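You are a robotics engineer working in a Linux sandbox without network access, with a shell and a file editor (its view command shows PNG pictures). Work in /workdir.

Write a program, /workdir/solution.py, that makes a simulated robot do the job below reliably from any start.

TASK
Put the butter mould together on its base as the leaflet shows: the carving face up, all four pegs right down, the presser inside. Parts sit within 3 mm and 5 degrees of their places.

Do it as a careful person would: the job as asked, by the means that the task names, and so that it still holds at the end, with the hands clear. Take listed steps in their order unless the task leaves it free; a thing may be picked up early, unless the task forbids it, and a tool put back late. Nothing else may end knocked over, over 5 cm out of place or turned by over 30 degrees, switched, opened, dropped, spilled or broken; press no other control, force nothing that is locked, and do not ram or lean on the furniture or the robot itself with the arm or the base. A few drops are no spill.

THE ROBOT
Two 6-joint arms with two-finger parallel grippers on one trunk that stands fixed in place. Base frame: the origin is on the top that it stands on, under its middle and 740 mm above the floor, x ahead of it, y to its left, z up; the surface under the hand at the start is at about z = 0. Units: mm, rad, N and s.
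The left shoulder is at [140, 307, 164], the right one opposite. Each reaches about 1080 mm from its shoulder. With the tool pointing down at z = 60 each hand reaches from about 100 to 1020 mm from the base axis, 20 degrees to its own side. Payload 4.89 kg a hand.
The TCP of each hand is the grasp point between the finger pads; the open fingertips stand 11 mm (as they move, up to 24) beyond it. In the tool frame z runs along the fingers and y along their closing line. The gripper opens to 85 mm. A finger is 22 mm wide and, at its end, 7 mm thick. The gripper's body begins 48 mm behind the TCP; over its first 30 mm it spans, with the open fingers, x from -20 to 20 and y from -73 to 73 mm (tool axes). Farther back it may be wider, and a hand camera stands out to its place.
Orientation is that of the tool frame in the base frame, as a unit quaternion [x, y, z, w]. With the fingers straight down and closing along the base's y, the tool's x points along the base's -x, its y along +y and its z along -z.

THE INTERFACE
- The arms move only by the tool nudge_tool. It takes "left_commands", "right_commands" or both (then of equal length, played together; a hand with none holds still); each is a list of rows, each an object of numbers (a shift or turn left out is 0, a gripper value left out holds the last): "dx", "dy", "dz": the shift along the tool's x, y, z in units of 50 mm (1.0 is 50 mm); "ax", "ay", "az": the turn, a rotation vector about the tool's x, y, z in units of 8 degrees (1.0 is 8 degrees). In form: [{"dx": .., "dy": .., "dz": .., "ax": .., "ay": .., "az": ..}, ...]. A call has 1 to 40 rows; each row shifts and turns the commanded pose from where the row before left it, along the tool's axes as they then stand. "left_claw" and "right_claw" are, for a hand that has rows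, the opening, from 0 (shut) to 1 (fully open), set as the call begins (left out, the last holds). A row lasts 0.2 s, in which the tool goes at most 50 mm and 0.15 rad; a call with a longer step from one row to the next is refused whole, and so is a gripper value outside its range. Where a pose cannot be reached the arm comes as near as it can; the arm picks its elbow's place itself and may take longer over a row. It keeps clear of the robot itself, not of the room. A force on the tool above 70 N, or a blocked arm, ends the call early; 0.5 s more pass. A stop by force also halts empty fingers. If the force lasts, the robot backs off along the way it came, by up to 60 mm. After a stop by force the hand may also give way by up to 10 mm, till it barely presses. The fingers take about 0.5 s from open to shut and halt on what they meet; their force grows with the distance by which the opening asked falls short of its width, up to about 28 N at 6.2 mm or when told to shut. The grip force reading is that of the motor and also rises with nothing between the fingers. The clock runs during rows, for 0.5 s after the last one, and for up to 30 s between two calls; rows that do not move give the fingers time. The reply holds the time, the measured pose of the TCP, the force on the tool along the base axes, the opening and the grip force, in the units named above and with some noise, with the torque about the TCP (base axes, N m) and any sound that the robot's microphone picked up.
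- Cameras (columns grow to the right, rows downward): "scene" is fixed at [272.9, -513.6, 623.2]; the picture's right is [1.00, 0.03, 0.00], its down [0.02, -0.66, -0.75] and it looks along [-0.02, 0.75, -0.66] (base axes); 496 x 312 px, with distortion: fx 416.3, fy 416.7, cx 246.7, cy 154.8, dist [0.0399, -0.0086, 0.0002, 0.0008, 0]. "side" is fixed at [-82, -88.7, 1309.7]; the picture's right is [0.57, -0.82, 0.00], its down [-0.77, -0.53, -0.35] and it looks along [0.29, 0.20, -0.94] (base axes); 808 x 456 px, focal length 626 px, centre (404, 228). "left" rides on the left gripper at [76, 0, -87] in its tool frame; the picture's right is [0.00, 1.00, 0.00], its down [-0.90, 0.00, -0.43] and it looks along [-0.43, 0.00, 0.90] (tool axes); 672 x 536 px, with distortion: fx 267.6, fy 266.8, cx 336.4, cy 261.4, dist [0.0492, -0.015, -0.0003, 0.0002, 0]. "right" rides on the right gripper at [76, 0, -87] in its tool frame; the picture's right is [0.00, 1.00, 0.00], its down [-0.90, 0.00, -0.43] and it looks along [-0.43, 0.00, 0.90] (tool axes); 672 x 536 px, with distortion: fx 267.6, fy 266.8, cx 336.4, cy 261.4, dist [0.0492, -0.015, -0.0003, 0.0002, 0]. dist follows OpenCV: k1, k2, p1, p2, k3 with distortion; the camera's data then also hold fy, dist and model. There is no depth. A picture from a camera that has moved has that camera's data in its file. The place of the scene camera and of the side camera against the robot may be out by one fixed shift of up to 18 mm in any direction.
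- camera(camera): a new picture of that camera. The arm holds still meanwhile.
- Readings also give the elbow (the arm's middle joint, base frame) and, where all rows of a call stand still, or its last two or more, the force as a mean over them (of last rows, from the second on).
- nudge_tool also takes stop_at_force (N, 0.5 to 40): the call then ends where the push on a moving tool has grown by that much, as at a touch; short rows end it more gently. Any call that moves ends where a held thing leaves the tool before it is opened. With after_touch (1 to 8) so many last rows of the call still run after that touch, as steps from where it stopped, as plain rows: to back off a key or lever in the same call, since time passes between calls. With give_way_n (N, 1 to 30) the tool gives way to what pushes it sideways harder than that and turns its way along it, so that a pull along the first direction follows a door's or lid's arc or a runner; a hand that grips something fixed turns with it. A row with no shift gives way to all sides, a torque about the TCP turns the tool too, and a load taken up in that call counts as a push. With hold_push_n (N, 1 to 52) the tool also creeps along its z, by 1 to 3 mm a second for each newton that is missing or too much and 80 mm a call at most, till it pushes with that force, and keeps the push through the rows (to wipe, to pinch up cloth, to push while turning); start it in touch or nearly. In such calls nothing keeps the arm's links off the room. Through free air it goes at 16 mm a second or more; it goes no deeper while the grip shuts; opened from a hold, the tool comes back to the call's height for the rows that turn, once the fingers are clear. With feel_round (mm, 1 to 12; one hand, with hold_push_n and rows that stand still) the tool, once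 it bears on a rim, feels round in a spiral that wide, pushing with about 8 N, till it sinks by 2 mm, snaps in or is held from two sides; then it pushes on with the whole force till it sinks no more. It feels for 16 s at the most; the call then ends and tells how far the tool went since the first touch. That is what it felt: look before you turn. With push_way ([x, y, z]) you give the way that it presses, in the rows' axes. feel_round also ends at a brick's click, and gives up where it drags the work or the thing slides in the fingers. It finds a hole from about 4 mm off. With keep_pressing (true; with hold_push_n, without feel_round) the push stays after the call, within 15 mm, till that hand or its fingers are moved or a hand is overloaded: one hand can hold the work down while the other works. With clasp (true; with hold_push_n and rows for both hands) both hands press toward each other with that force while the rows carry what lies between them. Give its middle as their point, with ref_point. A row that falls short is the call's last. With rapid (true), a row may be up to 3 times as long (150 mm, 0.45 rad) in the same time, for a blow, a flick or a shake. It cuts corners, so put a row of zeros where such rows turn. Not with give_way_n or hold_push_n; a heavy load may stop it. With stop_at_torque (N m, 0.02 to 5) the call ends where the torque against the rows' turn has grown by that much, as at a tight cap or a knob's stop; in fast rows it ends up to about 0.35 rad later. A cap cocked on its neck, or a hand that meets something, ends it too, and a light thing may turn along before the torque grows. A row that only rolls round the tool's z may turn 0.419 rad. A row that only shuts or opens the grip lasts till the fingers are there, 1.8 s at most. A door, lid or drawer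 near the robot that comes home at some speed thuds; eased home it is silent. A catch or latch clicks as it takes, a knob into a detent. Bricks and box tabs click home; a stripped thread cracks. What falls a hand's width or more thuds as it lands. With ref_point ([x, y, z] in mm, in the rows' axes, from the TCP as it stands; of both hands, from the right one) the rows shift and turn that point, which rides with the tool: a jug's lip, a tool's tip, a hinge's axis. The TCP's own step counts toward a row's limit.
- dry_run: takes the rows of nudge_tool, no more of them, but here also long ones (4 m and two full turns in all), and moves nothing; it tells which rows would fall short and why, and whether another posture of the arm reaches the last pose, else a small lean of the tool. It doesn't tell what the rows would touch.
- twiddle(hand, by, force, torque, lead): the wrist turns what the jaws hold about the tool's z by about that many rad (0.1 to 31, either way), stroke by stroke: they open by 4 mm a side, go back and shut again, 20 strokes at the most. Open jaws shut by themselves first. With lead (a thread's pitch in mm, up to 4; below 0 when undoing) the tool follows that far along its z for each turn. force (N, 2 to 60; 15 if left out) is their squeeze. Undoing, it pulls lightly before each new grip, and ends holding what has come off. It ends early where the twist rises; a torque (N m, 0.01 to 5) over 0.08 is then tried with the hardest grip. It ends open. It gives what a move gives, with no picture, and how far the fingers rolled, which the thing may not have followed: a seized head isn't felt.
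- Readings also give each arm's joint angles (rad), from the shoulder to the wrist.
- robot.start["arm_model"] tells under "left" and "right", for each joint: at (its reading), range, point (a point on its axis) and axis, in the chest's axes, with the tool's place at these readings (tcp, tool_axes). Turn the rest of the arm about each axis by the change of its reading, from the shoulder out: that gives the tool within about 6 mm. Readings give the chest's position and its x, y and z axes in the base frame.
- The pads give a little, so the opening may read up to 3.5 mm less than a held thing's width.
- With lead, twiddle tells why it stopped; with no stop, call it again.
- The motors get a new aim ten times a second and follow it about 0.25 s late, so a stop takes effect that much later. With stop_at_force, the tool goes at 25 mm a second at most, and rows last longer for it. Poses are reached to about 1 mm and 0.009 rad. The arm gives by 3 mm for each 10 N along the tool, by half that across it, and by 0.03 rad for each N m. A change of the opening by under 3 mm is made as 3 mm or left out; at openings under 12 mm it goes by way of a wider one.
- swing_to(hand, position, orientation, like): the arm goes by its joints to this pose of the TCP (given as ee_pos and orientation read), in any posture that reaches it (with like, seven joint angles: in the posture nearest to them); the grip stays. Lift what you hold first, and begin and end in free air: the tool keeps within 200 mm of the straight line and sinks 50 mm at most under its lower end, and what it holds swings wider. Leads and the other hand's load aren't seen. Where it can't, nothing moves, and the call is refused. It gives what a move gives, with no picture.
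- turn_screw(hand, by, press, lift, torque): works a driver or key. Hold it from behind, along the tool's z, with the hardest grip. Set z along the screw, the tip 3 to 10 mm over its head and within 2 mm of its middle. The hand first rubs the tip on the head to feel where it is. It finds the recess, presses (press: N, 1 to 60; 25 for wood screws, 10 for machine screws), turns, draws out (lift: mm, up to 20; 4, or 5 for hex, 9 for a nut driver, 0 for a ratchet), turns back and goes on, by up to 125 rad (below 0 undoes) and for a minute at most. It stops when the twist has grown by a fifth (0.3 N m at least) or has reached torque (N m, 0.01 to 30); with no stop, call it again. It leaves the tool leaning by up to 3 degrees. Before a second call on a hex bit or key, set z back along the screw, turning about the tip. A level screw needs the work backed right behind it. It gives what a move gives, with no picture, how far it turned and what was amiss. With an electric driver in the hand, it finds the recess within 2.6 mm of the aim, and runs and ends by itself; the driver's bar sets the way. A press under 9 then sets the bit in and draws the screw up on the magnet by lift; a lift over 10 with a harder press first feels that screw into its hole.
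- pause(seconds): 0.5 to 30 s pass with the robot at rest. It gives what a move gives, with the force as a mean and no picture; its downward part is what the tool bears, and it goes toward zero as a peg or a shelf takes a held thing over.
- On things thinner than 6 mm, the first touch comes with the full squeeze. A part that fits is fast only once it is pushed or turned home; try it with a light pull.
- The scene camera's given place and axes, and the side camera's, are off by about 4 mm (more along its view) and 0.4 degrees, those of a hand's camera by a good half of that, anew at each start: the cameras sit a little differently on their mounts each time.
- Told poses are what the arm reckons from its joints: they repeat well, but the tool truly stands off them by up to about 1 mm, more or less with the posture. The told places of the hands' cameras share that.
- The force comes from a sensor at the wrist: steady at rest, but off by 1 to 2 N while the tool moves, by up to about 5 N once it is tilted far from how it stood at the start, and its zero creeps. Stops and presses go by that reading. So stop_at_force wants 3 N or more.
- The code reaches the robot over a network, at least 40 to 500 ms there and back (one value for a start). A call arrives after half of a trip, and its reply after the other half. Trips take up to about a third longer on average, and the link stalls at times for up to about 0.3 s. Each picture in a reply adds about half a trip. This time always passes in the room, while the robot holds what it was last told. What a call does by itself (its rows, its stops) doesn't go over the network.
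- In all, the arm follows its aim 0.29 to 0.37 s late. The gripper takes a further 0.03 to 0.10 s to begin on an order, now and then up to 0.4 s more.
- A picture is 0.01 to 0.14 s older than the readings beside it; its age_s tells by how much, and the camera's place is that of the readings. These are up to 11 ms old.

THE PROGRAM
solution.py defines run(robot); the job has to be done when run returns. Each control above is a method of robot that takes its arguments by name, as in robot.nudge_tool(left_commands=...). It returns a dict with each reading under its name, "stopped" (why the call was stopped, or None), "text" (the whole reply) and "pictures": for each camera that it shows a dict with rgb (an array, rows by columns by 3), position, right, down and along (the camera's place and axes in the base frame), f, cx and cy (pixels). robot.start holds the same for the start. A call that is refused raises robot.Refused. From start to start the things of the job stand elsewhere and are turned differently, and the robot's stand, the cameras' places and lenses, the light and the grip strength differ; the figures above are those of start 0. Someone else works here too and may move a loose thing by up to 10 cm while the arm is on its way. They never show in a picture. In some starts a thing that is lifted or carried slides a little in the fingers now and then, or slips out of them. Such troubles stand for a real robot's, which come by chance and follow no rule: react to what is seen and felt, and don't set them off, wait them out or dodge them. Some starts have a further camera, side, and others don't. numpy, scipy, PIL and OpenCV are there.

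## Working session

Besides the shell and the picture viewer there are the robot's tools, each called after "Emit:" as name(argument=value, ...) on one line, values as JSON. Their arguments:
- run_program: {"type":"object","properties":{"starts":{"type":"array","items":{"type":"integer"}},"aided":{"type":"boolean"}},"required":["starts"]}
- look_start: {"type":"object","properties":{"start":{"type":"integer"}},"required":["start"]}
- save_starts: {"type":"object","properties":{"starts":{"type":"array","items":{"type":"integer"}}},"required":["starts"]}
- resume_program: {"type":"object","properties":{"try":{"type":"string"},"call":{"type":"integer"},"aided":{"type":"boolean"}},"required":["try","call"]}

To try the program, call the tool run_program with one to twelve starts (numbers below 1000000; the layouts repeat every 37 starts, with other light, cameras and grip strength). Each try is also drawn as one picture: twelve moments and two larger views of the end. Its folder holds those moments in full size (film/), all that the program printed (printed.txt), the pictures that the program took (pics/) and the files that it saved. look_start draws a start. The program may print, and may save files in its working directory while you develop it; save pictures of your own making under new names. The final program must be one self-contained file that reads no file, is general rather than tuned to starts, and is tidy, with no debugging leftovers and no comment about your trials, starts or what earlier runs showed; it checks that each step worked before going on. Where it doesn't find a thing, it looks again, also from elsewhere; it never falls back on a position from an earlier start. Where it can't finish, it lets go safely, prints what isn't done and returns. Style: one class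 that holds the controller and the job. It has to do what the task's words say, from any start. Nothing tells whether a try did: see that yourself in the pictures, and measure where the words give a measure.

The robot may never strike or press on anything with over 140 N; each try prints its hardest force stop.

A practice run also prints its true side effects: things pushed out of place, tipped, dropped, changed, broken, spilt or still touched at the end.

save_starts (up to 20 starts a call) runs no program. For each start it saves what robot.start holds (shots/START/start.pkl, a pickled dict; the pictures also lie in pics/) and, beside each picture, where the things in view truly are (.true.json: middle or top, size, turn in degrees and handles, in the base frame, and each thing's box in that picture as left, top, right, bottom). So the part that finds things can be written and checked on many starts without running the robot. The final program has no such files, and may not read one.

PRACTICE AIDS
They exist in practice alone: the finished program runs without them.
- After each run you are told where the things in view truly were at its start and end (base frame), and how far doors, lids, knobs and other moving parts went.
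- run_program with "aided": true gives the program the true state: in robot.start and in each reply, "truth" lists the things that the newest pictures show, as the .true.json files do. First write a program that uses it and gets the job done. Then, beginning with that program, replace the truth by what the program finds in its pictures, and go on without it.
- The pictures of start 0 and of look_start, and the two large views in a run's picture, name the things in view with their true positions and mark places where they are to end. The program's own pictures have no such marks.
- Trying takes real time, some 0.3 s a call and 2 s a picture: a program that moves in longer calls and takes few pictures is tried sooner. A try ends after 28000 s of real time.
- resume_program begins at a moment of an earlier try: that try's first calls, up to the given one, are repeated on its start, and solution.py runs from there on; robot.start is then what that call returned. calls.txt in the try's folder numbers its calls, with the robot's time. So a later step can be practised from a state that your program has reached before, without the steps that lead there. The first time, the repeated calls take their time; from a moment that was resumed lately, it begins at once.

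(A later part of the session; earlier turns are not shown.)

```bash
cd /workdir && cat src/a_geometry.py src/b_parts.py src/c_arms.py
```

```text
"""Puts the butter mould together on its base: plate, end boards, side boards, pegs, presser.

Lengths are in mm and angles in rad. Poses are 4 x 4 matrices in the robot's base frame unless
said otherwise. A part's own frame has x along its length, z up and its origin under its middle.
"""
import functools
import itertools
from types import SimpleNamespace as Record

import cv2
import numpy as np
from scipy.ndimage import gaussian_filter1d
from scipy.sparse.csgraph import dijkstra
from scipy.spatial.transform import Rotation

inv = np.linalg.inv
norm = np.linalg.norm
UP = np.array([0.0, 0.0, 1.0])
SIGNS = (1, -1)


# ---------------------------------------------------------------------------------------------
# Poses

def make_pose(position=(0, 0, 0), turn=(0, 0, 0)):
    """The pose with this position and this rotation vector."""
    pose = np.eye(4)
    pose[:3, :3] = Rotation.from_rotvec(turn).as_matrix()
    pose[:3, 3] = position
    return pose


def flat_pose(x, y, z=0.0, yaw=0.0):
    return make_pose((x, y, z), (0, 0, yaw))


def tool_down(x, y, z, yaw=0.0, pitch=0.0):
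    """A tool pose with the fingers down; the hand's camera looks a little toward yaw."""
    return flat_pose(x, y, z, yaw) @ make_pose(turn=(0, np.pi + pitch, 0))


def raised(pose, height):
    return flat_pose(0, 0, height) @ pose


def backed(tool, distance):
    return tool @ flat_pose(0, 0, -distance)


def tilt(tool):
    """The angle by which the fingers point away from straight down."""
    return np.arccos(np.clip(-tool[2, 2], -1, 1))


def carry(pose, points):
    """Points given in the frame of the pose, in the frame around it."""
    return points @ pose[:3, :3].T + pose[:3, 3]


def turn_of(pose):
    return Rotation.from_matrix(pose[:3, :3]).as_rotvec()


def yaw_of(pose):
    return np.arctan2(pose[1, 0], pose[0, 0])


def gap_between(a, b):
    """The distance and the angle between two poses."""
    return norm(a[:3, 3] - b[:3, 3]), norm(turn_of(inv(a) @ b))


def blend(a, b, share):
    """The pose that lies this share of the way from a to b."""
    pose = a @ make_pose(turn=share * turn_of(inv(a) @ b))
    pose[:3, 3] = a[:3, 3] + share * (b[:3, 3] - a[:3, 3])
    return pose


def straight(a, b, step):
    """Poses on the straight way from a to b, at most a step apart, without a itself."""
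    length, angle = gap_between(a, b)
    count = max(1, int(np.ceil(max(length, 350 * angle) / step)))
    return [blend(a, b, (i + 1) / count) for i in range(count)]


def grid(*axes):
    return np.array(list(itertools.product(*axes)), float)


# ---------------------------------------------------------------------------------------------
# The things on the table: solid boxes for clearance and hiding, edges for measuring

def box(x, y, z):
    """A box given by three ranges; a single number stands for plus and minus that."""
    low, high = np.array([(-r, r) if np.isscalar(r) else r for r in (x, y, z)], float).T
    return make_pose((low + high) / 2), (high - low) / 2


def line(a, b, spacing=3.0):
    """Rows of point and direction along a straight edge."""
    a, b = np.array(a, float), np.array(b, float)
    length = norm(b - a)
    count = max(2, int(length / spacing))
    shares = np.linspace(2, length - 2, count) / length
    return np.c_[a + shares[:, None] * (b - a), np.tile((b - a) / length, (count, 1))]


def rim(half_x, half_y, z, spacing=3.0):
    corners = [(half_x, half_y, z), (-half_x, half_y, z), (-half_x, -half_y, z), (half_x, -half_y, z)]
    return np.vstack([line(corners[i - 1], corners[i], spacing) for i in range(4)])


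def circle(x, y, z, radius, count=20):
    angles = np.arange(count) * 2 * np.pi / count
    cos, sin, zero = np.cos(angles), np.sin(angles), np.zeros(count)
    return np.c_[x + radius * cos, y + radius * sin, z + zero, -sin, cos, zero]


def flank(radius, low, high):
    """Rows of radius, height and the normal's slope along the side of a turned shape."""
    return grid([radius], np.arange(low, high, 2.0), [0])


def rounding(radius, height, size, sign):
    """The same for a rounded upper (+1) or lower (-1) corner of a turned shape."""
    slopes = np.radians(np.arange(2, 60, 2.0)) * sign
    return np.c_[radius - size * (1 - np.cos(slopes)), height + size * (np.sin(slopes) - sign), slopes]


def post(radius, low, high):
    """Two crossed boxes that nearly fill a cylinder."""
    pose, half = box(0.7 * radius, 0.7 * radius, (low, high))
    return [(pose, half), (pose @ flat_pose(0, 0, 0, np.pi / 4), half)]


def petal_edges():
    sides = np.vstack([line((8.5, y, 14), (16.5, y, 14)) for y in (2.25, -2.25)])
    turns = [flat_pose(0, 0, 0, angle) for angle in np.arange(12) * np.pi / 6]
    return np.vstack([np.c_[carry(turn, sides[:, :3]), carry(turn, sides[:, 3:])] for turn in turns])


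def slab_edges(half_x, half_y, low, high, spacing=3.0):
    posts = [line((x, y, low), (x, y, high)) for x, y in grid((half_x, -half_x), (half_y, -half_y))]
    return np.vstack([rim(half_x, half_y, low, spacing), rim(half_x, half_y, high, spacing), *posts])


def board_edges(half_profile):
    profile = half_profile + [(-x, z) for x, z in reversed(half_profile)]
    edges = []
    for (x0, z0), (x1, z1) in zip(profile, profile[1:] + profile[:1]):
        edges += [line((x0, y, z0), (x1, y, z1)) for y in (8, -8)] + [line((x0, -8, z0), (x0, 8, z0), 2)]
    return np.vstack(edges)


def frame_boxes(inner_x, inner_y, height):
    """The base's material round a recess."""
    return ([box(x, 70, (0, height)) for x in ((inner_x, 100), (-100, -inner_x))]
            + [box(100, y, (0, height)) for y in ((inner_y, 70), (-70, -inner_y))])


def pinch(width, closing, height, slides=(0,), depths=(6, 3, 0, -3)):
    """Two opposite faces to take a part by: their distance, the turns that lay the fingers' closing
    line across them, the places on them, and how far beyond such a place the fingertips may stand."""
    return Record(width=width, closing=closing, height=height, slides=slides, depths=depths)


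ACROSS = [flat_pose(0, 0, 0, yaw) for yaw in (0, np.pi)]
ALONG = [flat_pose(0, 0, 0, sign * np.pi / 2) for sign in SIGNS]
AROUND = [flat_pose(0, 0, 0, yaw) for yaw in np.arange(12) * np.pi / 6]
UPRIGHT = [make_pose(turn=(sign * np.pi / 2, 0, 0)) for sign in SIGNS]

POCKET_Z, SEAT_Z, BOARD_HEIGHT, PEG_SHAFT = 18.0, 22.0, 55.0, 65.0
HOLE_RADIUS = 4.6
HOLES = grid((63, -63), (38, -38))
BLOCK_HOLES = [flat_pose(x, 0, 8) for x in (-75, -25, 25, 75)]
LEAFLET_LEAN = make_pose(turn=(-np.radians(28), 0, 0))

# foot: half of the underside's size; rolls: the turns about x, in degrees, in which it can rest;
# slack: how far above its seat a seated part may be measured
KINDS = {
    "base": Record(
        height=26, rolls=[0],
        boxes=[box(100, 70, (0, POCKET_Z)), *frame_boxes(71.8, 46.8, 26), *frame_boxes(55.2, 30.2, SEAT_Z)],
        edges=np.vstack([slab_edges(100, 70, 0, 26, 4), rim(71.8, 46.8, 26), rim(55.2, 30.2, SEAT_Z),
                         *(circle(x, y, SEAT_Z, HOLE_RADIUS) for x, y in HOLES)])),
    "plate": Record(
        height=14, foot=(54.5, 29.5), rolls=[0, 180, 90], slack=1.8,
        pinches=[pinch(59, ACROSS, 11.5, (0, 15, -15, 30, -30)), pinch(14, UPRIGHT, 7, (35, -35), [6])],
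        boxes=[box(54.3, 29.3, (0.4, 13.6))],
        edges=np.vstack([slab_edges(54.3, 29.3, 0.4, 13.6), petal_edges()])),
    "end board": Record(
        height=BOARD_HEIGHT, foot=(46, 8), rolls=[0, 90, 180], slack=2.2,
        pinches=[pinch(16, ACROSS, 38, (0, 15, -15), [6]), pinch(59, ALONG, 42),
                 pinch(55, UPRIGHT, 27.5, (0, 20, -20)), pinch(16, ACROSS, 17, (0, 30, -30), [6])],
        boxes=[box(46, 8, (0, 27.3)), box(29.5, 8, (0, BOARD_HEIGHT))],
        edges=np.vstack([board_edges([(46, 0), (46, 27.3), (29.5, 27.3), (29.5, BOARD_HEIGHT)]),
                         *(circle(x, 0, 27.3, HOLE_RADIUS) for x in (38, -38))])),
    "side board": Record(
        height=BOARD_HEIGHT, foot=(54.5, 8), rolls=[0, 90, 180], slack=2.2,
        pinches=[pinch(16, ACROSS, 38, (0, 10, -10, 25, -25, 40, -40), [6]),
                 pinch(55, UPRIGHT, 27.5, (0, 20, -20, 35, -35)), pinch(16, ACROSS, 17, (0, 35, -35), [6])],
        boxes=[box(54.5, 8, (0, BOARD_HEIGHT)), box(71, 8, (27.7, BOARD_HEIGHT))],
        edges=np.vstack([board_edges([(54.5, 0), (54.5, 27.7), (71, 27.7), (71, BOARD_HEIGHT)]),
                         *(circle(x, 0, BOARD_HEIGHT, HOLE_RADIUS) for x in (63, -63))])),
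    "peg": Record(
        height=81, foot=(0, 0), rolls=[87], slack=4.5,
        pinches=[pinch(15, AROUND, 74, depths=(6, 3)), pinch(8, AROUND, 28, depths=(6, 3))],
        boxes=post(4, 0, PEG_SHAFT) + post(7.5, PEG_SHAFT, 80),
        edges=circle(0, 0, 0.3, 3.8, 36),
        turned=np.vstack([flank(4, 2, PEG_SHAFT), flank(7.5, PEG_SHAFT + 1, 77),
                          rounding(7.5, PEG_SHAFT, 0.5, -1), rounding(7.5, 81, 3.3, 1)])),
    "presser": Record(
        height=84, foot=(54, 29), rolls=[0, 101], slack=3.0,
        pinches=[pinch(32, AROUND, 66, depths=[6]), pinch(18, AROUND, 32, depths=[6]),
                 pinch(12, UPRIGHT, 6, (35, -35), [6])],
        boxes=[box(53.8, 28.8, (0.4, 11.6))] + post(9, 12, 60) + post(16, 60, 82),
        edges=slab_edges(53.8, 28.8, 0.4, 11.6),
        turned=np.vstack([flank(9, 24, 56), flank(16, 64, 78), rounding(16, 84, 6, 1)])),
    "peg block": Record(height=36, rolls=[0], boxes=[box(100, 25, (0, 36))], edges=slab_edges(100, 25, 0, 36, 4)),
    "carving": Record(height=14, boxes=[], edges=petal_edges()),
    "leaflet": Record(
        boxes=[(LEAFLET_LEAN @ make_pose((0, 25, 149)), np.array([210, 25, 149.0])),
               box(210, (50, 195), (0, 100)), box(210, (135, 195), (0, 265))]),
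    "open fingers": Record(
        boxes=[],
        edges=np.vstack([edge for y in (42.5, -42.5) for edge in (
            line((-10.5, y, 4), (-10.5, y, -10), 2), line((9, y, 10.4), (-9, y, 10.4), 2),
            line((11, y, 7.35), (11, 1.19 * y, 7.35), 1))])),
}


def solid_of(things):
    """The boxes of these things in the base frame."""
    return [(thing.pose @ pose, half) for thing in things for pose, half in KINDS[thing.kind].boxes]


def box_distance(points, boxes):
    """How far each point is outside the nearest box (negative inside)."""
    to_box = inv(np.array([pose for pose, _ in boxes]))
    halves = np.array([half for _, half in boxes])
    x, y, z = (np.abs(points @ to_box[:, i, :3].T + to_box[:, i, 3]) - halves[:, i] for i in range(3))
    outside = np.sqrt(np.maximum(x, 0) ** 2 + np.maximum(y, 0) ** 2 + np.maximum(z, 0) ** 2)
    return (outside + np.minimum(np.maximum(np.maximum(x, y), z), 0)).min(-1)


def part_balls(kind, pose):
    """Rows of centre and radius that outline a part at this pose."""
    shape = KINDS[kind]
    balls = [(*point, 0) for point in shape.edges[::5, :3]]
    balls += [(0, 0, height, radius) for radius, height, slope in getattr(shape, "turned", [])[::3] if not slope]
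    return placed(pose, np.array(balls))


def placed(pose, balls):
    return np.c_[carry(pose, balls[:, :3]), balls[:, 3]]


def bottom(balls):
    return (balls[:, 2] - balls[:, 3]).min()


def middle(thing):
    return carry(thing.pose, KINDS[thing.kind].height / 2 * UP)


def resting(kind, turn):
    """The pose of a thing that is turned so and touches the table, its middle over the origin."""
    pose = make_pose(turn=turn) @ flat_pose(0, 0, -KINDS[kind].height / 2)
    return raised(pose, -bottom(part_balls(kind, pose)))


def alike(kind):
    """The turns of a thing that leave it looking the same."""
    return AROUND if kind == "peg" else ACROSS


def seats(kind):
    """Where the leaflet puts parts of this kind, in the frame of the mould's base."""
    return {
        "plate": [flat_pose(0, 0, POCKET_Z)],
        "end board": [flat_pose(63 * sign, 0, SEAT_Z, np.pi / 2) for sign in SIGNS],
        "side board": [flat_pose(0, 38 * sign, SEAT_Z) for sign in SIGNS],
        "peg": [flat_pose(x, y, SEAT_Z + BOARD_HEIGHT - PEG_SHAFT) for x, y in HOLES],
        "presser": [flat_pose(0, 0, POCKET_Z + KINDS["plate"].height)],
    }[kind]



def misfit(kind, seat, pose):
    """How far a part's ends are beside their places, how high its highest corner is, and its lean."""
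    offset, foot = inv(seat) @ pose, KINDS[kind].foot
    return (norm(offset[:2, 3]) + foot[0] * abs(offset[1, 0]), offset[2, 3] + np.abs(offset[2, :2]) @ foot,
            np.arccos(min(offset[2, 2], 1)))

# ---------------------------------------------------------------------------------------------
# The arms: kinematics and a body of capsules. The left arm is the mirror image of the right.

HANDS = ("left", "right")
OTHER = {"left": "right", "right": "left"}
MIRROR = {"left": np.array([1.0, -1.0, 1.0]), "right": np.ones(3)}
SHOULDER = np.array([60.0, -420.0, 164.0])
UPPER_ARM, FOREARM, SIDE_STEP, WRIST_STEP, TOOL_LENGTH = 425.0, 392.0, 134.0, 100.0, 242.0
JOINT_LOW = np.array([-2.9, -1.5, 0.3, -1.0, 0.5, -3.0])
JOINT_HIGH = np.array([2.9, 1.9, 2.8, 3.6, 2.6, 3.0])
JOINT_LEVER = np.array([800.0, 800.0, 550.0, 350.0, 300.0, 130.0])
FULL_OPENING = 85.0

LINK_RADII = np.array([60, 60, 50, 55, 38, 40, 40, 40, 38, 20, 20, 15, 12.0])
COLUMN, SHOULDER_LINK, UPPER_LINK, FORE_LINK, WRIST_LINKS, HAND_LINKS = 0, 1, 2, 4, (5, 6, 7), range(8, 13)
HAND_CAPSULES = np.array([[(0, 0, -140), (0, 0, -85)], [(80, -5, -98), (80, 5, -98)],
                          [(0, -55, -60), (0, 55, -60)], [(0, -58, -25), (0, 58, -25)],
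                          [(0, -45, 5), (0, 45, 5)]], float)
MAST = np.array([[(0, 0, 100), (-190, 0, 1000)], [(0, 0, 0), (0, 0, 20)], [(-85, 0, 100), (45, 0, 100)]], float)
MAST_RADII = np.array([17.0, 50.0, 30.0])
BRACKET = box((-114, 76), 31, (88, 113))
OWN_PAIRS = np.array(
    [(a, b, 45) for a in WRIST_LINKS for b in (COLUMN, SHOULDER_LINK, UPPER_LINK)]
    + [(a, b, 35) for a in HAND_LINKS for b in (COLUMN, SHOULDER_LINK, UPPER_LINK)]
    + [(a, FORE_LINK, 15) for a in HAND_LINKS])
PARKS = [np.array([turn, -0.3, 0.65, 0.35, np.pi / 2, 0.0]) for turn in (-0.8, -1.57, 0.0, -2.2, -2.8)]


def arm_body(hand, joints):
    """The tool poses and the links' end points for rows of six joint angles."""
    turn, lift, bend, wrist, swing, roll = np.atleast_2d(joints).T[:, :, None]
    out = np.hstack([np.cos(turn), np.sin(turn), 0 * turn])
    side = np.cross(UP, out)
    upper = np.sin(lift) * out + np.cos(lift) * UP
    fore = np.sin(lift + bend) * out + np.cos(lift + bend) * UP
    step = np.cos(lift + bend - wrist) * out - np.sin(lift + bend - wrist) * UP
    z = np.cos(swing) * side + np.sin(swing) * np.cross(side, step)
    x = -np.cos(roll) * step - np.sin(roll) * np.cross(z, step)
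    foot = SHOULDER + 0 * out
    elbow = foot + UPPER_ARM * upper
    first = elbow + FOREARM * fore
    second = first + SIDE_STEP * side
    third = second + WRIST_STEP * step
    links = np.array([
        (foot - 160 * UP, foot + 20 * UP), (foot + 38 * side, foot + 158 * side),
        (foot + 138 * side, foot + 138 * side + 400 * upper), (elbow + 27 * side, elbow + 147 * side),
        (elbow + 7 * side + 10 * fore, first + 7 * side), (first - 13 * side, first + 127 * side),
        (second - 10 * step, second + 110 * step), (third - 20 * z, third + 100 * z)])
    mirror = MIRROR[hand]
    tools = np.tile(np.eye(4), (len(x), 1, 1))
    tools[:, :3] = np.stack([x * mirror, np.cross(z * mirror, x * mirror), z * mirror,
                             (third + TOOL_LENGTH * z) * mirror], axis=2)
    hand_links = ride(tools, HAND_CAPSULES.reshape(-1, 3)).reshape(len(x), -1, 2, 3)
    return tools, np.concatenate([links.transpose(2, 0, 1, 3) * mirror, hand_links], axis=1)


def ride(tools, points):
    """Points of the tool frame in the base frame, for each of many tool poses."""
    return points @ tools[:, :3, :3].transpose(0, 2, 1) + tools[:, None, :3, 3]


def solve_arm(hand, pose):
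    """The elbow-up joint angles for a tool pose; not numbers where it is out of reach."""
    x, z, place = (pose[:3, i] * MIRROR[hand] for i in (0, 2, 3))
    wrist = place - TOOL_LENGTH * z - SHOULDER
    reach = norm(wrist[:2])
    if reach < SIDE_STEP + 15:
        return np.full(6, np.nan)
    turn = np.arctan2(wrist[1], wrist[0]) - np.arcsin(SIDE_STEP / reach)
    turn = (turn + np.pi) % (2 * np.pi) - np.pi
    out = np.array([np.cos(turn), np.sin(turn), 0])
    side = np.cross(UP, out)
    step = np.cross(z, side)
    step /= max(norm(step), 1e-9)
    ahead, above = (wrist - WRIST_STEP * step) @ np.c_[out, UP]
    cosine = (ahead ** 2 + above ** 2 - UPPER_ARM ** 2 - FOREARM ** 2) / (2 * UPPER_ARM * FOREARM)
    if abs(cosine) > 1:
        return np.full(6, np.nan)
    bend = np.arccos(cosine)
    lift = np.arctan2(ahead, above) - np.arctan2(FOREARM * np.sin(bend), UPPER_ARM + FOREARM * cosine)
    return np.array([turn, lift, bend, lift + bend - np.arctan2(-step[2], step @ out),
                     np.arccos(z @ side), np.arctan2(np.cross(x, step) @ z, -x @ step)])


def segment_distance(first, second):
    """The distances between line segments, each given by its two end points."""
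    u, v = first[..., 1, :] - first[..., 0, :], second[..., 1, :] - second[..., 0, :]
    w = first[..., 0, :] - second[..., 0, :]
    uu, uv, vv, uw, vw = ((a * b).sum(-1) for a, b in ((u, u), (u, v), (v, v), (u, w), (v, w)))
    s = np.clip((uv * vw - vv * uw) / np.maximum(uu * vv - uv * uv, 1e-6), 0, 1)
    t = np.clip((uv * s + vw) / np.maximum(vv, 1e-6), 0, 1)
    s = np.clip((uv * t - uw) / np.maximum(uu, 1e-6), 0, 1)
    return norm(w + s[..., None] * u - t[..., None] * v, axis=-1)


def capsule_gap(first, first_radii, second, second_radii):
    """For each of many sets of capsules, the least gap to one fixed set."""
    distances = segment_distance(first[:, :, None], second[None, None])
    return (distances - first_radii[:, None] - second_radii).min((1, 2))


def tip_reach(opening):
    """How far the fingertips stand beyond the TCP."""
    return np.sqrt(57.5 ** 2 - (opening / 2 - 5.5) ** 2) - 33


def hand_balls(opening):
    """Rows of centre and radius that fill the gripper and its camera, in the tool frame."""
    tip, face = tip_reach(opening), opening / 2
    finger = np.vstack([
        grid((-8, 0, 8), [face + 3.5], [tip - 3.5], [3.5]),
        grid((-5, 5), [face + 6.5], tip - np.array([12, 22, 32]), [6.5]),
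        grid((-6, 6), [face + 18], [tip - 46], [14]),
        grid((-5, 5), (32, 52), (-58, -80), [16])])
    body = [(0, 0, -70, 24), (0, 0, -110, 40), (76, 0, -98, 24), (50, 0, -105, 22), (-38, 0, -100, 20)]
    return np.vstack([finger, finger * [1, -1, 1, 1], body])


def body_gap(hand, joints, other_joints, balls):
    """For rows of joint angles, the room left beyond what the arm must keep from the robot."""
    joints = np.atleast_2d(joints)
    tools, links = arm_body(hand, joints)
    other = arm_body(OTHER[hand], other_joints)[1][0]
    a, b, keep = OWN_PAIRS.T
    own = (segment_distance(links[:, a], links[:, b]) - LINK_RADII[a] - LINK_RADII[b] - keep).min(1)
    centres = np.repeat(ride(tools, balls[:, :3])[:, :, None], 2, axis=2)
    near = [COLUMN, SHOULDER_LINK, UPPER_LINK]
    carried = segment_distance(centres[:, :, None], links[:, None, near]) - LINK_RADII[near] - balls[:, 3:]
    lift, bend, wrist = joints[:, 1:4].T
    ahead = UPPER_ARM * np.sin(lift) + FOREARM * np.sin(lift + bend) + WRIST_STEP * np.cos(lift + bend - wrist)
    return np.min([
        own, carried.min((1, 2)) - 5, ahead - 65,
        capsule_gap(links[:, 1:], LINK_RADII[1:], other, LINK_RADII) - 40,
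        capsule_gap(links[:, 1:], LINK_RADII[1:], MAST[:1], MAST_RADII[:1]) - 15,
        capsule_gap(centres, balls[:, 3], np.vstack([MAST[:2], other]), np.r_[MAST_RADII[:2], LINK_RADII]) - 5,
        500 * np.minimum(joints - JOINT_LOW, JOINT_HIGH - joints).min(1)], axis=0)


def room_gap(hand, joints, balls, boxes):
    """For rows of joint angles, the least gap to the boxes and the height of the lowest ball."""
    tools, links = arm_body(hand, joints)
    arm = slice(SHOULDER_LINK, HAND_LINKS[0])
    shares = np.linspace(0, 1, 8)[:, None]
    spine = links[:, arm, :1] * (1 - shares) + links[:, arm, 1:] * shares
    centres = ride(tools, balls[:, :3])
    arm_gap = (box_distance(spine, boxes).min(2) - LINK_RADII[arm]).min(1)
    hand_gap = (box_distance(centres, boxes) - balls[:, 3]).min(1)
    return np.minimum(arm_gap, hand_gap), (centres[..., 2] - balls[:, 3]).min(1)


def joint_line(start, goal, step=25.0):
    count = int(np.abs(goal - start) @ JOINT_LEVER / step) + 2
    return np.linspace(start, goal, count)


def find_way(start, goal, spare):
    """Joint waypoints from start to goal along which spare(joints) stays positive, or None.

    An end that is tight already may be left or reached by a way that gets no tighter."""
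    ends = np.array([start, goal])
    slack = np.minimum(spare(ends) - 1, 0)

    def is_open(a, b):
        joints = joint_line(a, b)
        away = np.abs(joints[:, None] - ends) @ JOINT_LEVER
        return np.all(spare(joints) >= (slack * (away < 300)).min(1))

    if is_open(start, goal):
        return [start, goal]
    random = np.random.default_rng(0)
    vias = start + random.uniform(-0.2, 1.2, (300, 1)) * (goal - start)
    vias[:, 0] += random.normal(0, 0.3, len(vias))
    vias[:, 1:3] += random.normal(-0.15, 0.35, (len(vias), 2))
    vias[:, 3], vias[:, 4] = vias[:, 1] + vias[:, 2], np.pi / 2
    nodes = np.vstack([ends, vias[spare(vias) > 10][:60]])
    lengths = np.abs(nodes[:, None] - nodes) @ JOINT_LEVER + 150
    checked = set()
    for _ in range(150):
        distance, before = dijkstra(lengths, indices=0, return_predecessors=True)
        if np.isinf(distance[1]):
            break
        chain = [1]
        while chain[0]:
            chain.insert(0, before[chain[0]])
        for a, b in zip(chain, chain[1:]):
            if (a, b) not in checked and not is_open(nodes[a], nodes[b]):
                lengths[a, b] = lengths[b, a] = np.inf
                break
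            checked.add((a, b))
        else:
            return list(nodes[chain])
    return None


def rows_along(start, poses):
    """The rows of nudge_tool that lead from one tool pose through the others."""
    rows = []
    for a, b in zip([start, *poses], poses):
        step = inv(a) @ b
        values = np.r_[step[:3, 3] / 50, np.degrees(turn_of(step)) / 8]
        rows.append(dict(zip(("dx", "dy", "dz", "ax", "ay", "az"), map(float, values))))
    return rows
```

```bash
cd /workdir && cat src/d_vision.py src/e_search.py
```

```text
# ---------------------------------------------------------------------------------------------
# Pictures of the hand cameras

CAMERA_MOUNT = np.array([[0, -0.9032, -0.4292, 75.6], [1, 0, 0, 0], [0, -0.4292, 0.9032, -87.1], [0, 0, 0, 1]])


def project(view, points):
    """The pixels of points given in the camera's frame."""
    depth = np.maximum(points[..., 2], 1.0)
    x, y = np.clip(points[..., 0] / depth, -1.7, 1.7), np.clip(points[..., 1] / depth, -1.4, 1.4)
    k1, k2, p1, p2, k3 = view.dist
    square = np.minimum(x * x + y * y, 3.0)
    gain = 1 + square * (k1 + square * (k2 + square * k3))
    return view.centre + view.focal * np.stack([x * gain + 2 * p1 * x * y + p2 * (square + 2 * x * x),
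                                                y * gain + 2 * p2 * x * y + p1 * (square + 2 * y * y)], -1)


def pixels_of(view, points):
    return project(view, carry(inv(view.camera), points))


def sample(image, pixels, smoothing=cv2.INTER_LINEAR):
    """The image's values at a two-dimensional array of pixels; zero outside of it."""
    return cv2.remap(image, pixels.astype(np.float32), None, smoothing)


def unblocked(view):
    """An image that is 1 where neither the robot nor the picture's border is in the way."""
    balls = hand_balls(view.opening)
    groups = [np.c_[carry(view.tool, balls[:, :3]), balls[:, 3] + 1][balls[:, 2] > -90]]
    bodies = [(MAST, MAST_RADII + 5)]
    for hand in HANDS:
        count = FORE_LINK if hand == view.hand else len(LINK_RADII)
        bodies.append((arm_body(hand, view.joints[hand])[1][0, :count], LINK_RADII[:count] + 8))
    for capsules, radii in bodies:
        for (a, b), radius in zip(capsules, radii):
            spine = np.linspace(a, b, int(2 * norm(b - a) / radius) + 2)
            groups.append(np.c_[spine, np.full(len(spine), radius)])
    balls = np.vstack(groups)
    centres = carry(inv(view.camera), balls[:, :3])
    free = np.zeros(view.rgb.shape[:2], np.float32)
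    free[3:450, 3:-3] = 1
    angles = np.linspace(0, 2 * np.pi, 16, endpoint=False)[:, None]
    for centre, radius in zip(centres, balls[:, 3]):
        if centre[2] > radius:
            across = np.cross(centre, (0, 1, 0))
            other = np.cross(centre, across)
            outline = centre + radius * (np.cos(angles) * across / norm(across) + np.sin(angles) * other / norm(other))
            cv2.fillConvexPoly(free, cv2.convexHull(project(view, outline).round().astype(np.int32)), 0)
    return free


def blank(view, free, points):
    """Clears that part of the image in which a convex thing with these corners stands."""
    hull = cv2.convexHull(pixels_of(view, points).round().astype(np.int32))
    cv2.fillConvexPoly(free, hull, 0)
    cv2.polylines(free, [hull], True, 0, 7)


def woodiness(view):
    """An image that goes from 0 on the grey top to 1 on wood, whatever the light's colour."""
    red, green, blue = np.log(cv2.GaussianBlur(view.image, (0, 0), 0.8) + 6).transpose(2, 0, 1)
    warmth = red - (green + blue) / 2
    spots = pixels_of(view, grid(np.arange(0, 520, 15), np.arange(-540, 541, 15), [0]))[None]
    on_top = sample(warmth, spots)[sample(view.free, spots) > 0.99]
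    grey = np.percentile(on_top if len(on_top) > 50 else warmth, 30)
    return np.clip((warmth - grey - 0.10) / 0.14, 0, 1)


def prepare(view):
    view.image = view.rgb.astype(np.float32)
    view.free = unblocked(view)
    view.wood = woodiness(view)
    view.contrast = 0.03 * np.median(view.image[:300]) + 1
    return view


def hidden(eye, points, boxes, growth):
    """Which points lie behind or inside one of the boxes, these grown by so much."""
    covered = np.zeros(len(points), bool)
    for pose, half in boxes:
        start = (eye - pose[:3, 3]) @ pose[:3, :3]
        rays = (points - eye) @ pose[:3, :3] + 1e-9
        near, far = (-half - growth - start) / rays, (half + growth - start) / rays
        enter, leave = np.minimum(near, far).max(1), np.maximum(near, far).min(1)
        covered |= (enter < leave) & (enter < 1) & (leave > 0)
    return covered


def outline(turned, eye):
    """Rows of point and direction along the outline that a turned shape shows to the eye."""
    radius, height, slope = turned.T
    cosine = (radius - np.tan(slope) * (eye[2] - height)) / max(norm(eye[:2]), 1e-3)
    shown = np.abs(cosine) < 0.995
    radius, height, slope = np.tile(turned[shown], (2, 1)).T
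    angle = np.arctan2(eye[1], eye[0]) + np.outer(SIGNS, np.arccos(cosine[shown])).ravel()
    points = np.c_[radius * np.cos(angle), radius * np.sin(angle), height]
    along = np.cross(np.c_[np.cos(angle), np.sin(angle), np.tan(slope)], eye - points)
    return np.c_[points, along / norm(along, axis=1, keepdims=True)]


def visible_edges(view, kind, pose, boxes):
    """The edge points in sight of a part at this pose: in the camera's frame, as pixels, and
    their normals in the picture."""
    shape = KINDS[kind]
    seen = inv(view.camera) @ pose
    eye = inv(seen)[:3, 3]
    edges = np.vstack([shape.edges, outline(shape.turned, eye)]) if hasattr(shape, "turned") else shape.edges
    points = carry(seen, edges[:, :3])
    if not len(points):
        return points, points[:, :2], points[:, :2]
    pixels = project(view, points)
    tangents = project(view, carry(seen, edges[:, :3] + 0.1 * edges[:, 3:])) - pixels
    lengths = norm(tangents, axis=1)
    keep = (points[:, 2] > 30) & (lengths * points[:, 2] > 0.025 * view.focal[0])
    keep &= (sample(view.free, pixels[None])[0] > 0.99) | (kind == "open fingers")
    keep[keep] = ~hidden(eye, edges[keep, :3], shape.boxes, -0.2)
    keep[keep] = ~hidden(view.camera[:3, 3], carry(pose, edges[keep, :3]), boxes, 1.0)
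    return points[keep], pixels[keep], (tangents[:, ::-1] * [1, -1])[keep] / lengths[keep, None]


def find_edges(view, pixels, normals, reach):
    """How far along its normal each pixel has an edge of the picture, and a weight from 0 to 1."""
    steps = np.arange(-reach - 2.5, reach + 2.51, 0.33)
    tangents = normals[:, ::-1] * [1, -1]
    profiles = sum(sample(view.image, (pixels + shift * tangents)[:, None] + steps[:, None] * normals[:, None],
                          cv2.INTER_CUBIC) for shift in (-1, 0, 1))
    slope = norm(gaussian_filter1d(profiles, 1.6 + reach / 5, axis=1, order=1), axis=2)
    before, middle, after = slope[:, :-2], slope[:, 1:-1], slope[:, 2:]
    steps = steps[1:-1]
    peaks = middle * (middle > before) * (middle >= after) * (np.abs(steps) <= reach) * np.exp(-(steps / reach) ** 2)
    best = np.arange(len(pixels)), peaks.argmax(1)
    bend = np.minimum(before[best] - 2 * middle[best] + after[best], -1e-6)
    offsets = steps[best[1]] + 0.165 * (before[best] - after[best]) / bend
    weights = np.clip(middle[best] / view.contrast / 3 - 0.25, 0, 1) * (peaks[best] > 0)
    return np.where(weights > 0, offsets, 0), weights


def edge_rows(view, kind, pose, pivot, boxes, reach):
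    """For each edge point in sight: its offset in pixels, its weight, and how the point moves
    with a step of the part about the pivot and with a step of the camera."""
    points, pixels, normals = visible_edges(view, kind, pose, boxes)
    if len(points) < 8:
        return np.zeros((0, 14))
    slope = np.stack([((project(view, points + step) - pixels) * normals).sum(1) * 100 for step in np.eye(3) / 100], 1)
    pivot = inv(view.camera) @ pivot
    return np.c_[(*find_edges(view, pixels, normals, reach),
                  slope @ pivot[:3, :3], np.cross(points - pivot[:3, 3], slope) @ pivot[:3, :3],
                  -slope, -np.cross(points, slope))]


STANDING = np.array([15, 15, 0.7, 0.003, 0.003, 0.15])
SEATED = np.array([2, 2, 2, 0.03, 0.03, 0.03])
LEANING = np.array([15, 15, 10, 0.3, 0.3, 0.3])
MOUNT_SPREAD = np.array([3, 3, 3, 0.006, 0.006, 0.006])
COARSE, FINE, NARROW = (8, 6, 4, 3, 2, 1.5), (4, 2.5, 1.5, 1.2), (2, 1.5, 1.2)


def fit_things(views, things, others, spreads=STANDING, reaches=FINE, pivot=None, mounts=None):
    """Copies of the things, moved so that their edges fit the pictures, each with the count of its
    edge points in sight, and the number (support) and share of them that agree. The spreads say how far they may move about the pivot
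    (else about their own middles). Where mounts are given, those of the cameras are fitted too."""
    count = len(things)
    steps = np.zeros((count + len(HANDS), 6))
    if mounts is not None:
        errors = [inv(CAMERA_MOUNT) @ mounts[hand] for hand in HANDS]
        steps[count:] = [np.r_[error[:3, 3], turn_of(error)] for error in errors]
    stiffness = 1 / np.square(np.r_[np.tile(spreads, count), MOUNT_SPREAD, MOUNT_SPREAD])
    pivots = [make_pose(middle(thing)) if pivot is None else pivot for thing in things]
    fitted = [Record(**vars(thing)) for thing in things]
    for reach in reaches:
        sets = []
        for index, thing in enumerate(fitted):
            boxes = solid_of([other for other in (*fitted, *others) if other is not thing])
            centre = thing.pose @ inv(things[index].pose) @ pivots[index]
            sets += [(index, view, edge_rows(view, thing.kind, thing.pose, centre, boxes, reach)) for view in views]
        if mounts is not None:
            sets += [(-1, view, edge_rows(view, "open fingers", view.tool, view.tool, [], 2 * reach))
                     for view in views if view.opening > FULL_OPENING - 1]
        table = np.vstack([rows for _, _, rows in sets])
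        owners = np.concatenate([np.full(len(rows), index) for index, _, rows in sets])
        cameras = np.concatenate([np.full(len(rows), count + HANDS.index(view.hand)) for _, view, rows in sets])
        slopes = np.zeros((len(table), len(steps), 6))
        slopes[owners >= 0, owners[owners >= 0]] = table[owners >= 0, 2:8]
        slopes[np.arange(len(table)), cameras] = table[:, 8:] * (mounts is not None)
        offsets, weights, slopes = table[:, 0], table[:, 1], slopes.reshape(len(table), steps.size)
        change = np.zeros(steps.size)
        for scale in reach * np.array([1.0, 0.6, 0.4, 0.3]):
            trust = weights / (1 + ((offsets - slopes @ change) / scale) ** 2) / max(1.0, reach / 2) ** 2
            change = np.linalg.solve(slopes.T * trust @ slopes + np.diag(stiffness),
                                     slopes.T @ (trust * offsets) - stiffness * steps.ravel())
        steps += change.reshape(-1, 6)
        agrees = (weights > 0.15) & (np.abs(offsets - slopes @ change) < 0.8)
        for index, (thing, step, centre) in enumerate(zip(fitted, steps, pivots)):
            thing.pose = centre @ make_pose(step[:3], step[3:]) @ inv(centre) @ things[index].pose
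            thing.count, thing.support = np.sum(owners == index), agrees[owners == index].sum()
            thing.agreement = thing.support / (thing.count + 5)
        if mounts is not None:
            mounts.update({hand: CAMERA_MOUNT @ make_pose(step[:3], step[3:])
                           for hand, step in zip(HANDS, steps[count:])})
            for view in views:
                view.camera = view.tool @ mounts[view.hand]
    return fitted


def fit_thing(views, kind, pose, others, **options):
    return fit_things(views, [Record(kind=kind, pose=pose)], others, **options)[0]


def better_fit(fit, rivals):
    """The first fit, unless a rival explains clearly more of the pictures."""
    return max([fit, *rivals], key=lambda other: other.support + (other is fit) * 0.07 * fit.count)

# ---------------------------------------------------------------------------------------------
# Finding things: the space that is wood from all sides is matched against each kind's shape

CELL = 3.0
MAP_X, MAP_Y = np.arange(-110, 720, CELL), np.arange(-680, 680, CELL)
NEAREST_WALL = 595.0
LAYERS = (4.0, 20.0, 48.0, 72.0)


def plane(xs, ys):
    return np.stack(np.broadcast_arrays(xs[:, None], ys[None], 0.0), -1)


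def on_sheet(places):
    """Places on the leaflet (to the right, upward) in the leaflet's frame."""
    return carry(LEAFLET_LEAN, np.insert(np.array(places, float), 1, 0, axis=1))


def find_leaflet(views):
    """The leaflet, by its two rows of brown drawings with white paper between them."""
    drawings = np.array([(-143, 194), (-42, 192), (55, 185), (155, 190), (-150, 52), (-50, 55), (52, 70), (150, 69)])
    inked = (drawings[:, None] + grid((-24, 0, 24), (-8, 8))).reshape(-1, 2)
    blank = np.vstack([grid((-205, -100, 0, 100, 205), (55, 70, 185, 200)), grid(drawings[:4, 0], (15, 135, 150, 240))])
    points = on_sheet(np.vstack([inked, blank]))
    weights = np.r_[np.full(len(inked), 1 / len(inked)), np.full(len(blank), -1 / len(blank))]
    tries = grid(np.arange(400, 660, 15), np.arange(-400, 401, 15), np.radians((-96, -90, -84)))
    for _ in range(2):
        cos, sin = np.cos(tries[:, 2:]), np.sin(tries[:, 2:])
        x, y, z = points.T
        spots = np.stack([tries[:, :1] + cos * x - sin * y, tries[:, 1:2] + sin * x + cos * y, z + 0 * cos], -1)
        scores = mean_wood(views, spots) @ weights
        best = tries[np.argsort(scores)[-max(1, np.sum(scores > scores.max() - 0.02)):]].mean(0)
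        tries = best + grid(np.arange(-21, 22, 3), np.arange(-21, 22, 3), np.radians(np.arange(-6, 7, 1.5)))
    return Record(kind="leaflet", pose=flat_pose(best[0], best[1], 0, best[2]), agreement=scores.max())


def mean_wood(views, points, leaflet=None):
    """How wooden a two-dimensional array of points looks in the pictures that show them."""
    wood, sight = 0, 0
    for view in views:
        free = view.free.copy()
        if leaflet is not None:
            blank(view, free, carry(leaflet.pose, on_sheet(grid(np.linspace(-210, 210, 5), (0, 100, 200, 297)))))
        pixels = pixels_of(view, points)
        free = sample(free, pixels)
        wood, sight = wood + free * sample(view.wood, pixels), sight + free
    return wood / np.maximum(sight, 1)


def wood_map(views, leaflet):
    """For each layer above the table, how surely each cell is wood as seen from all sides."""
    wood = np.array([mean_wood(views, plane(MAP_X, MAP_Y) + height * UP, leaflet) ** 3 for height in LAYERS])
    erase(wood, [leaflet])
    return wood


def erase(wood, things):
    cells = plane(MAP_X, MAP_Y)
    for thing in things:
        near = norm(cells[..., :2] - thing.pose[:2, 3], axis=-1) < 300
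        for layer, height in zip(wood, LAYERS):
            layer[near] *= box_distance(cells[near] + height * UP, solid_of([thing])) > 3


def stencil(boxes):
    """Weights over the map's layers: positive inside the boxes, negative in a band round their foot."""
    reach = int(max(norm(pose[:2, 3]) + norm(half) for pose, half in boxes) / CELL) + 4
    axis = CELL * np.arange(-reach, reach + 1)
    distance = np.array([box_distance(plane(axis, axis) + height * UP, boxes) for height in LAYERS])
    inside = distance < 0
    weights = inside / np.maximum(inside.sum((1, 2), keepdims=True), 1) / inside.any((1, 2)).sum()
    band = (distance[0] > 2) & (distance[0] < 10)
    weights[0] -= band / band.sum()
    return weights.astype(np.float32)


def likely_poses(wood, kind, stance, count):
    """The best matching poses of a kind that rests in this stance, with their scores."""
    best, yaws = np.full(wood.shape[1:], -1.0), np.zeros(wood.shape[1:])
    for yaw in np.radians(np.arange(0, 180 if abs(stance[2, 2]) > 0.99 else 360, 5)):
        weights = stencil(solid_of([Record(kind=kind, pose=flat_pose(0, 0, 0, yaw) @ stance)]))
        score = sum(cv2.filter2D(layer, -1, weight, borderType=cv2.BORDER_CONSTANT)
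                    for layer, weight in zip(wood, weights) if weight.any())
        yaws[score > best] = yaw
        best = np.maximum(best, score)
    found = []
    for _ in range(count):
        i, j = np.unravel_index(best.argmax(), best.shape)
        found.append((best[i, j], flat_pose(MAP_X[i], MAP_Y[j], 0, yaws[i, j]) @ stance))
        best[max(i - 12, 0):i + 13, max(j - 12, 0):j + 13] = -1
    return found


def find_wall(views):
    """The wall that stands just behind the table's left edge, a long straight step in colour."""
    ys = np.arange(NEAREST_WALL - 95, 950, 2.0)
    steps, sight = 0, 0
    for view in views:
        pixels = pixels_of(view, plane(np.arange(50, 500, 15.0), ys))
        colour, free = np.log(sample(view.image, pixels) + 6), sample(view.free, pixels) > 0.99
        free = free[:, 8:] & free[:, :-8]
        steps, sight = steps + (colour[:, 8:] - colour[:, :-8]) * free[..., None], sight + free
    scores = np.percentile(norm(steps, axis=2) / np.maximum(sight, 1), 35, axis=0)
    edge = ys[4:][np.argmax(scores > max(0.05, 0.7 * scores.max()))]
    return max(NEAREST_WALL, edge + 75)
```

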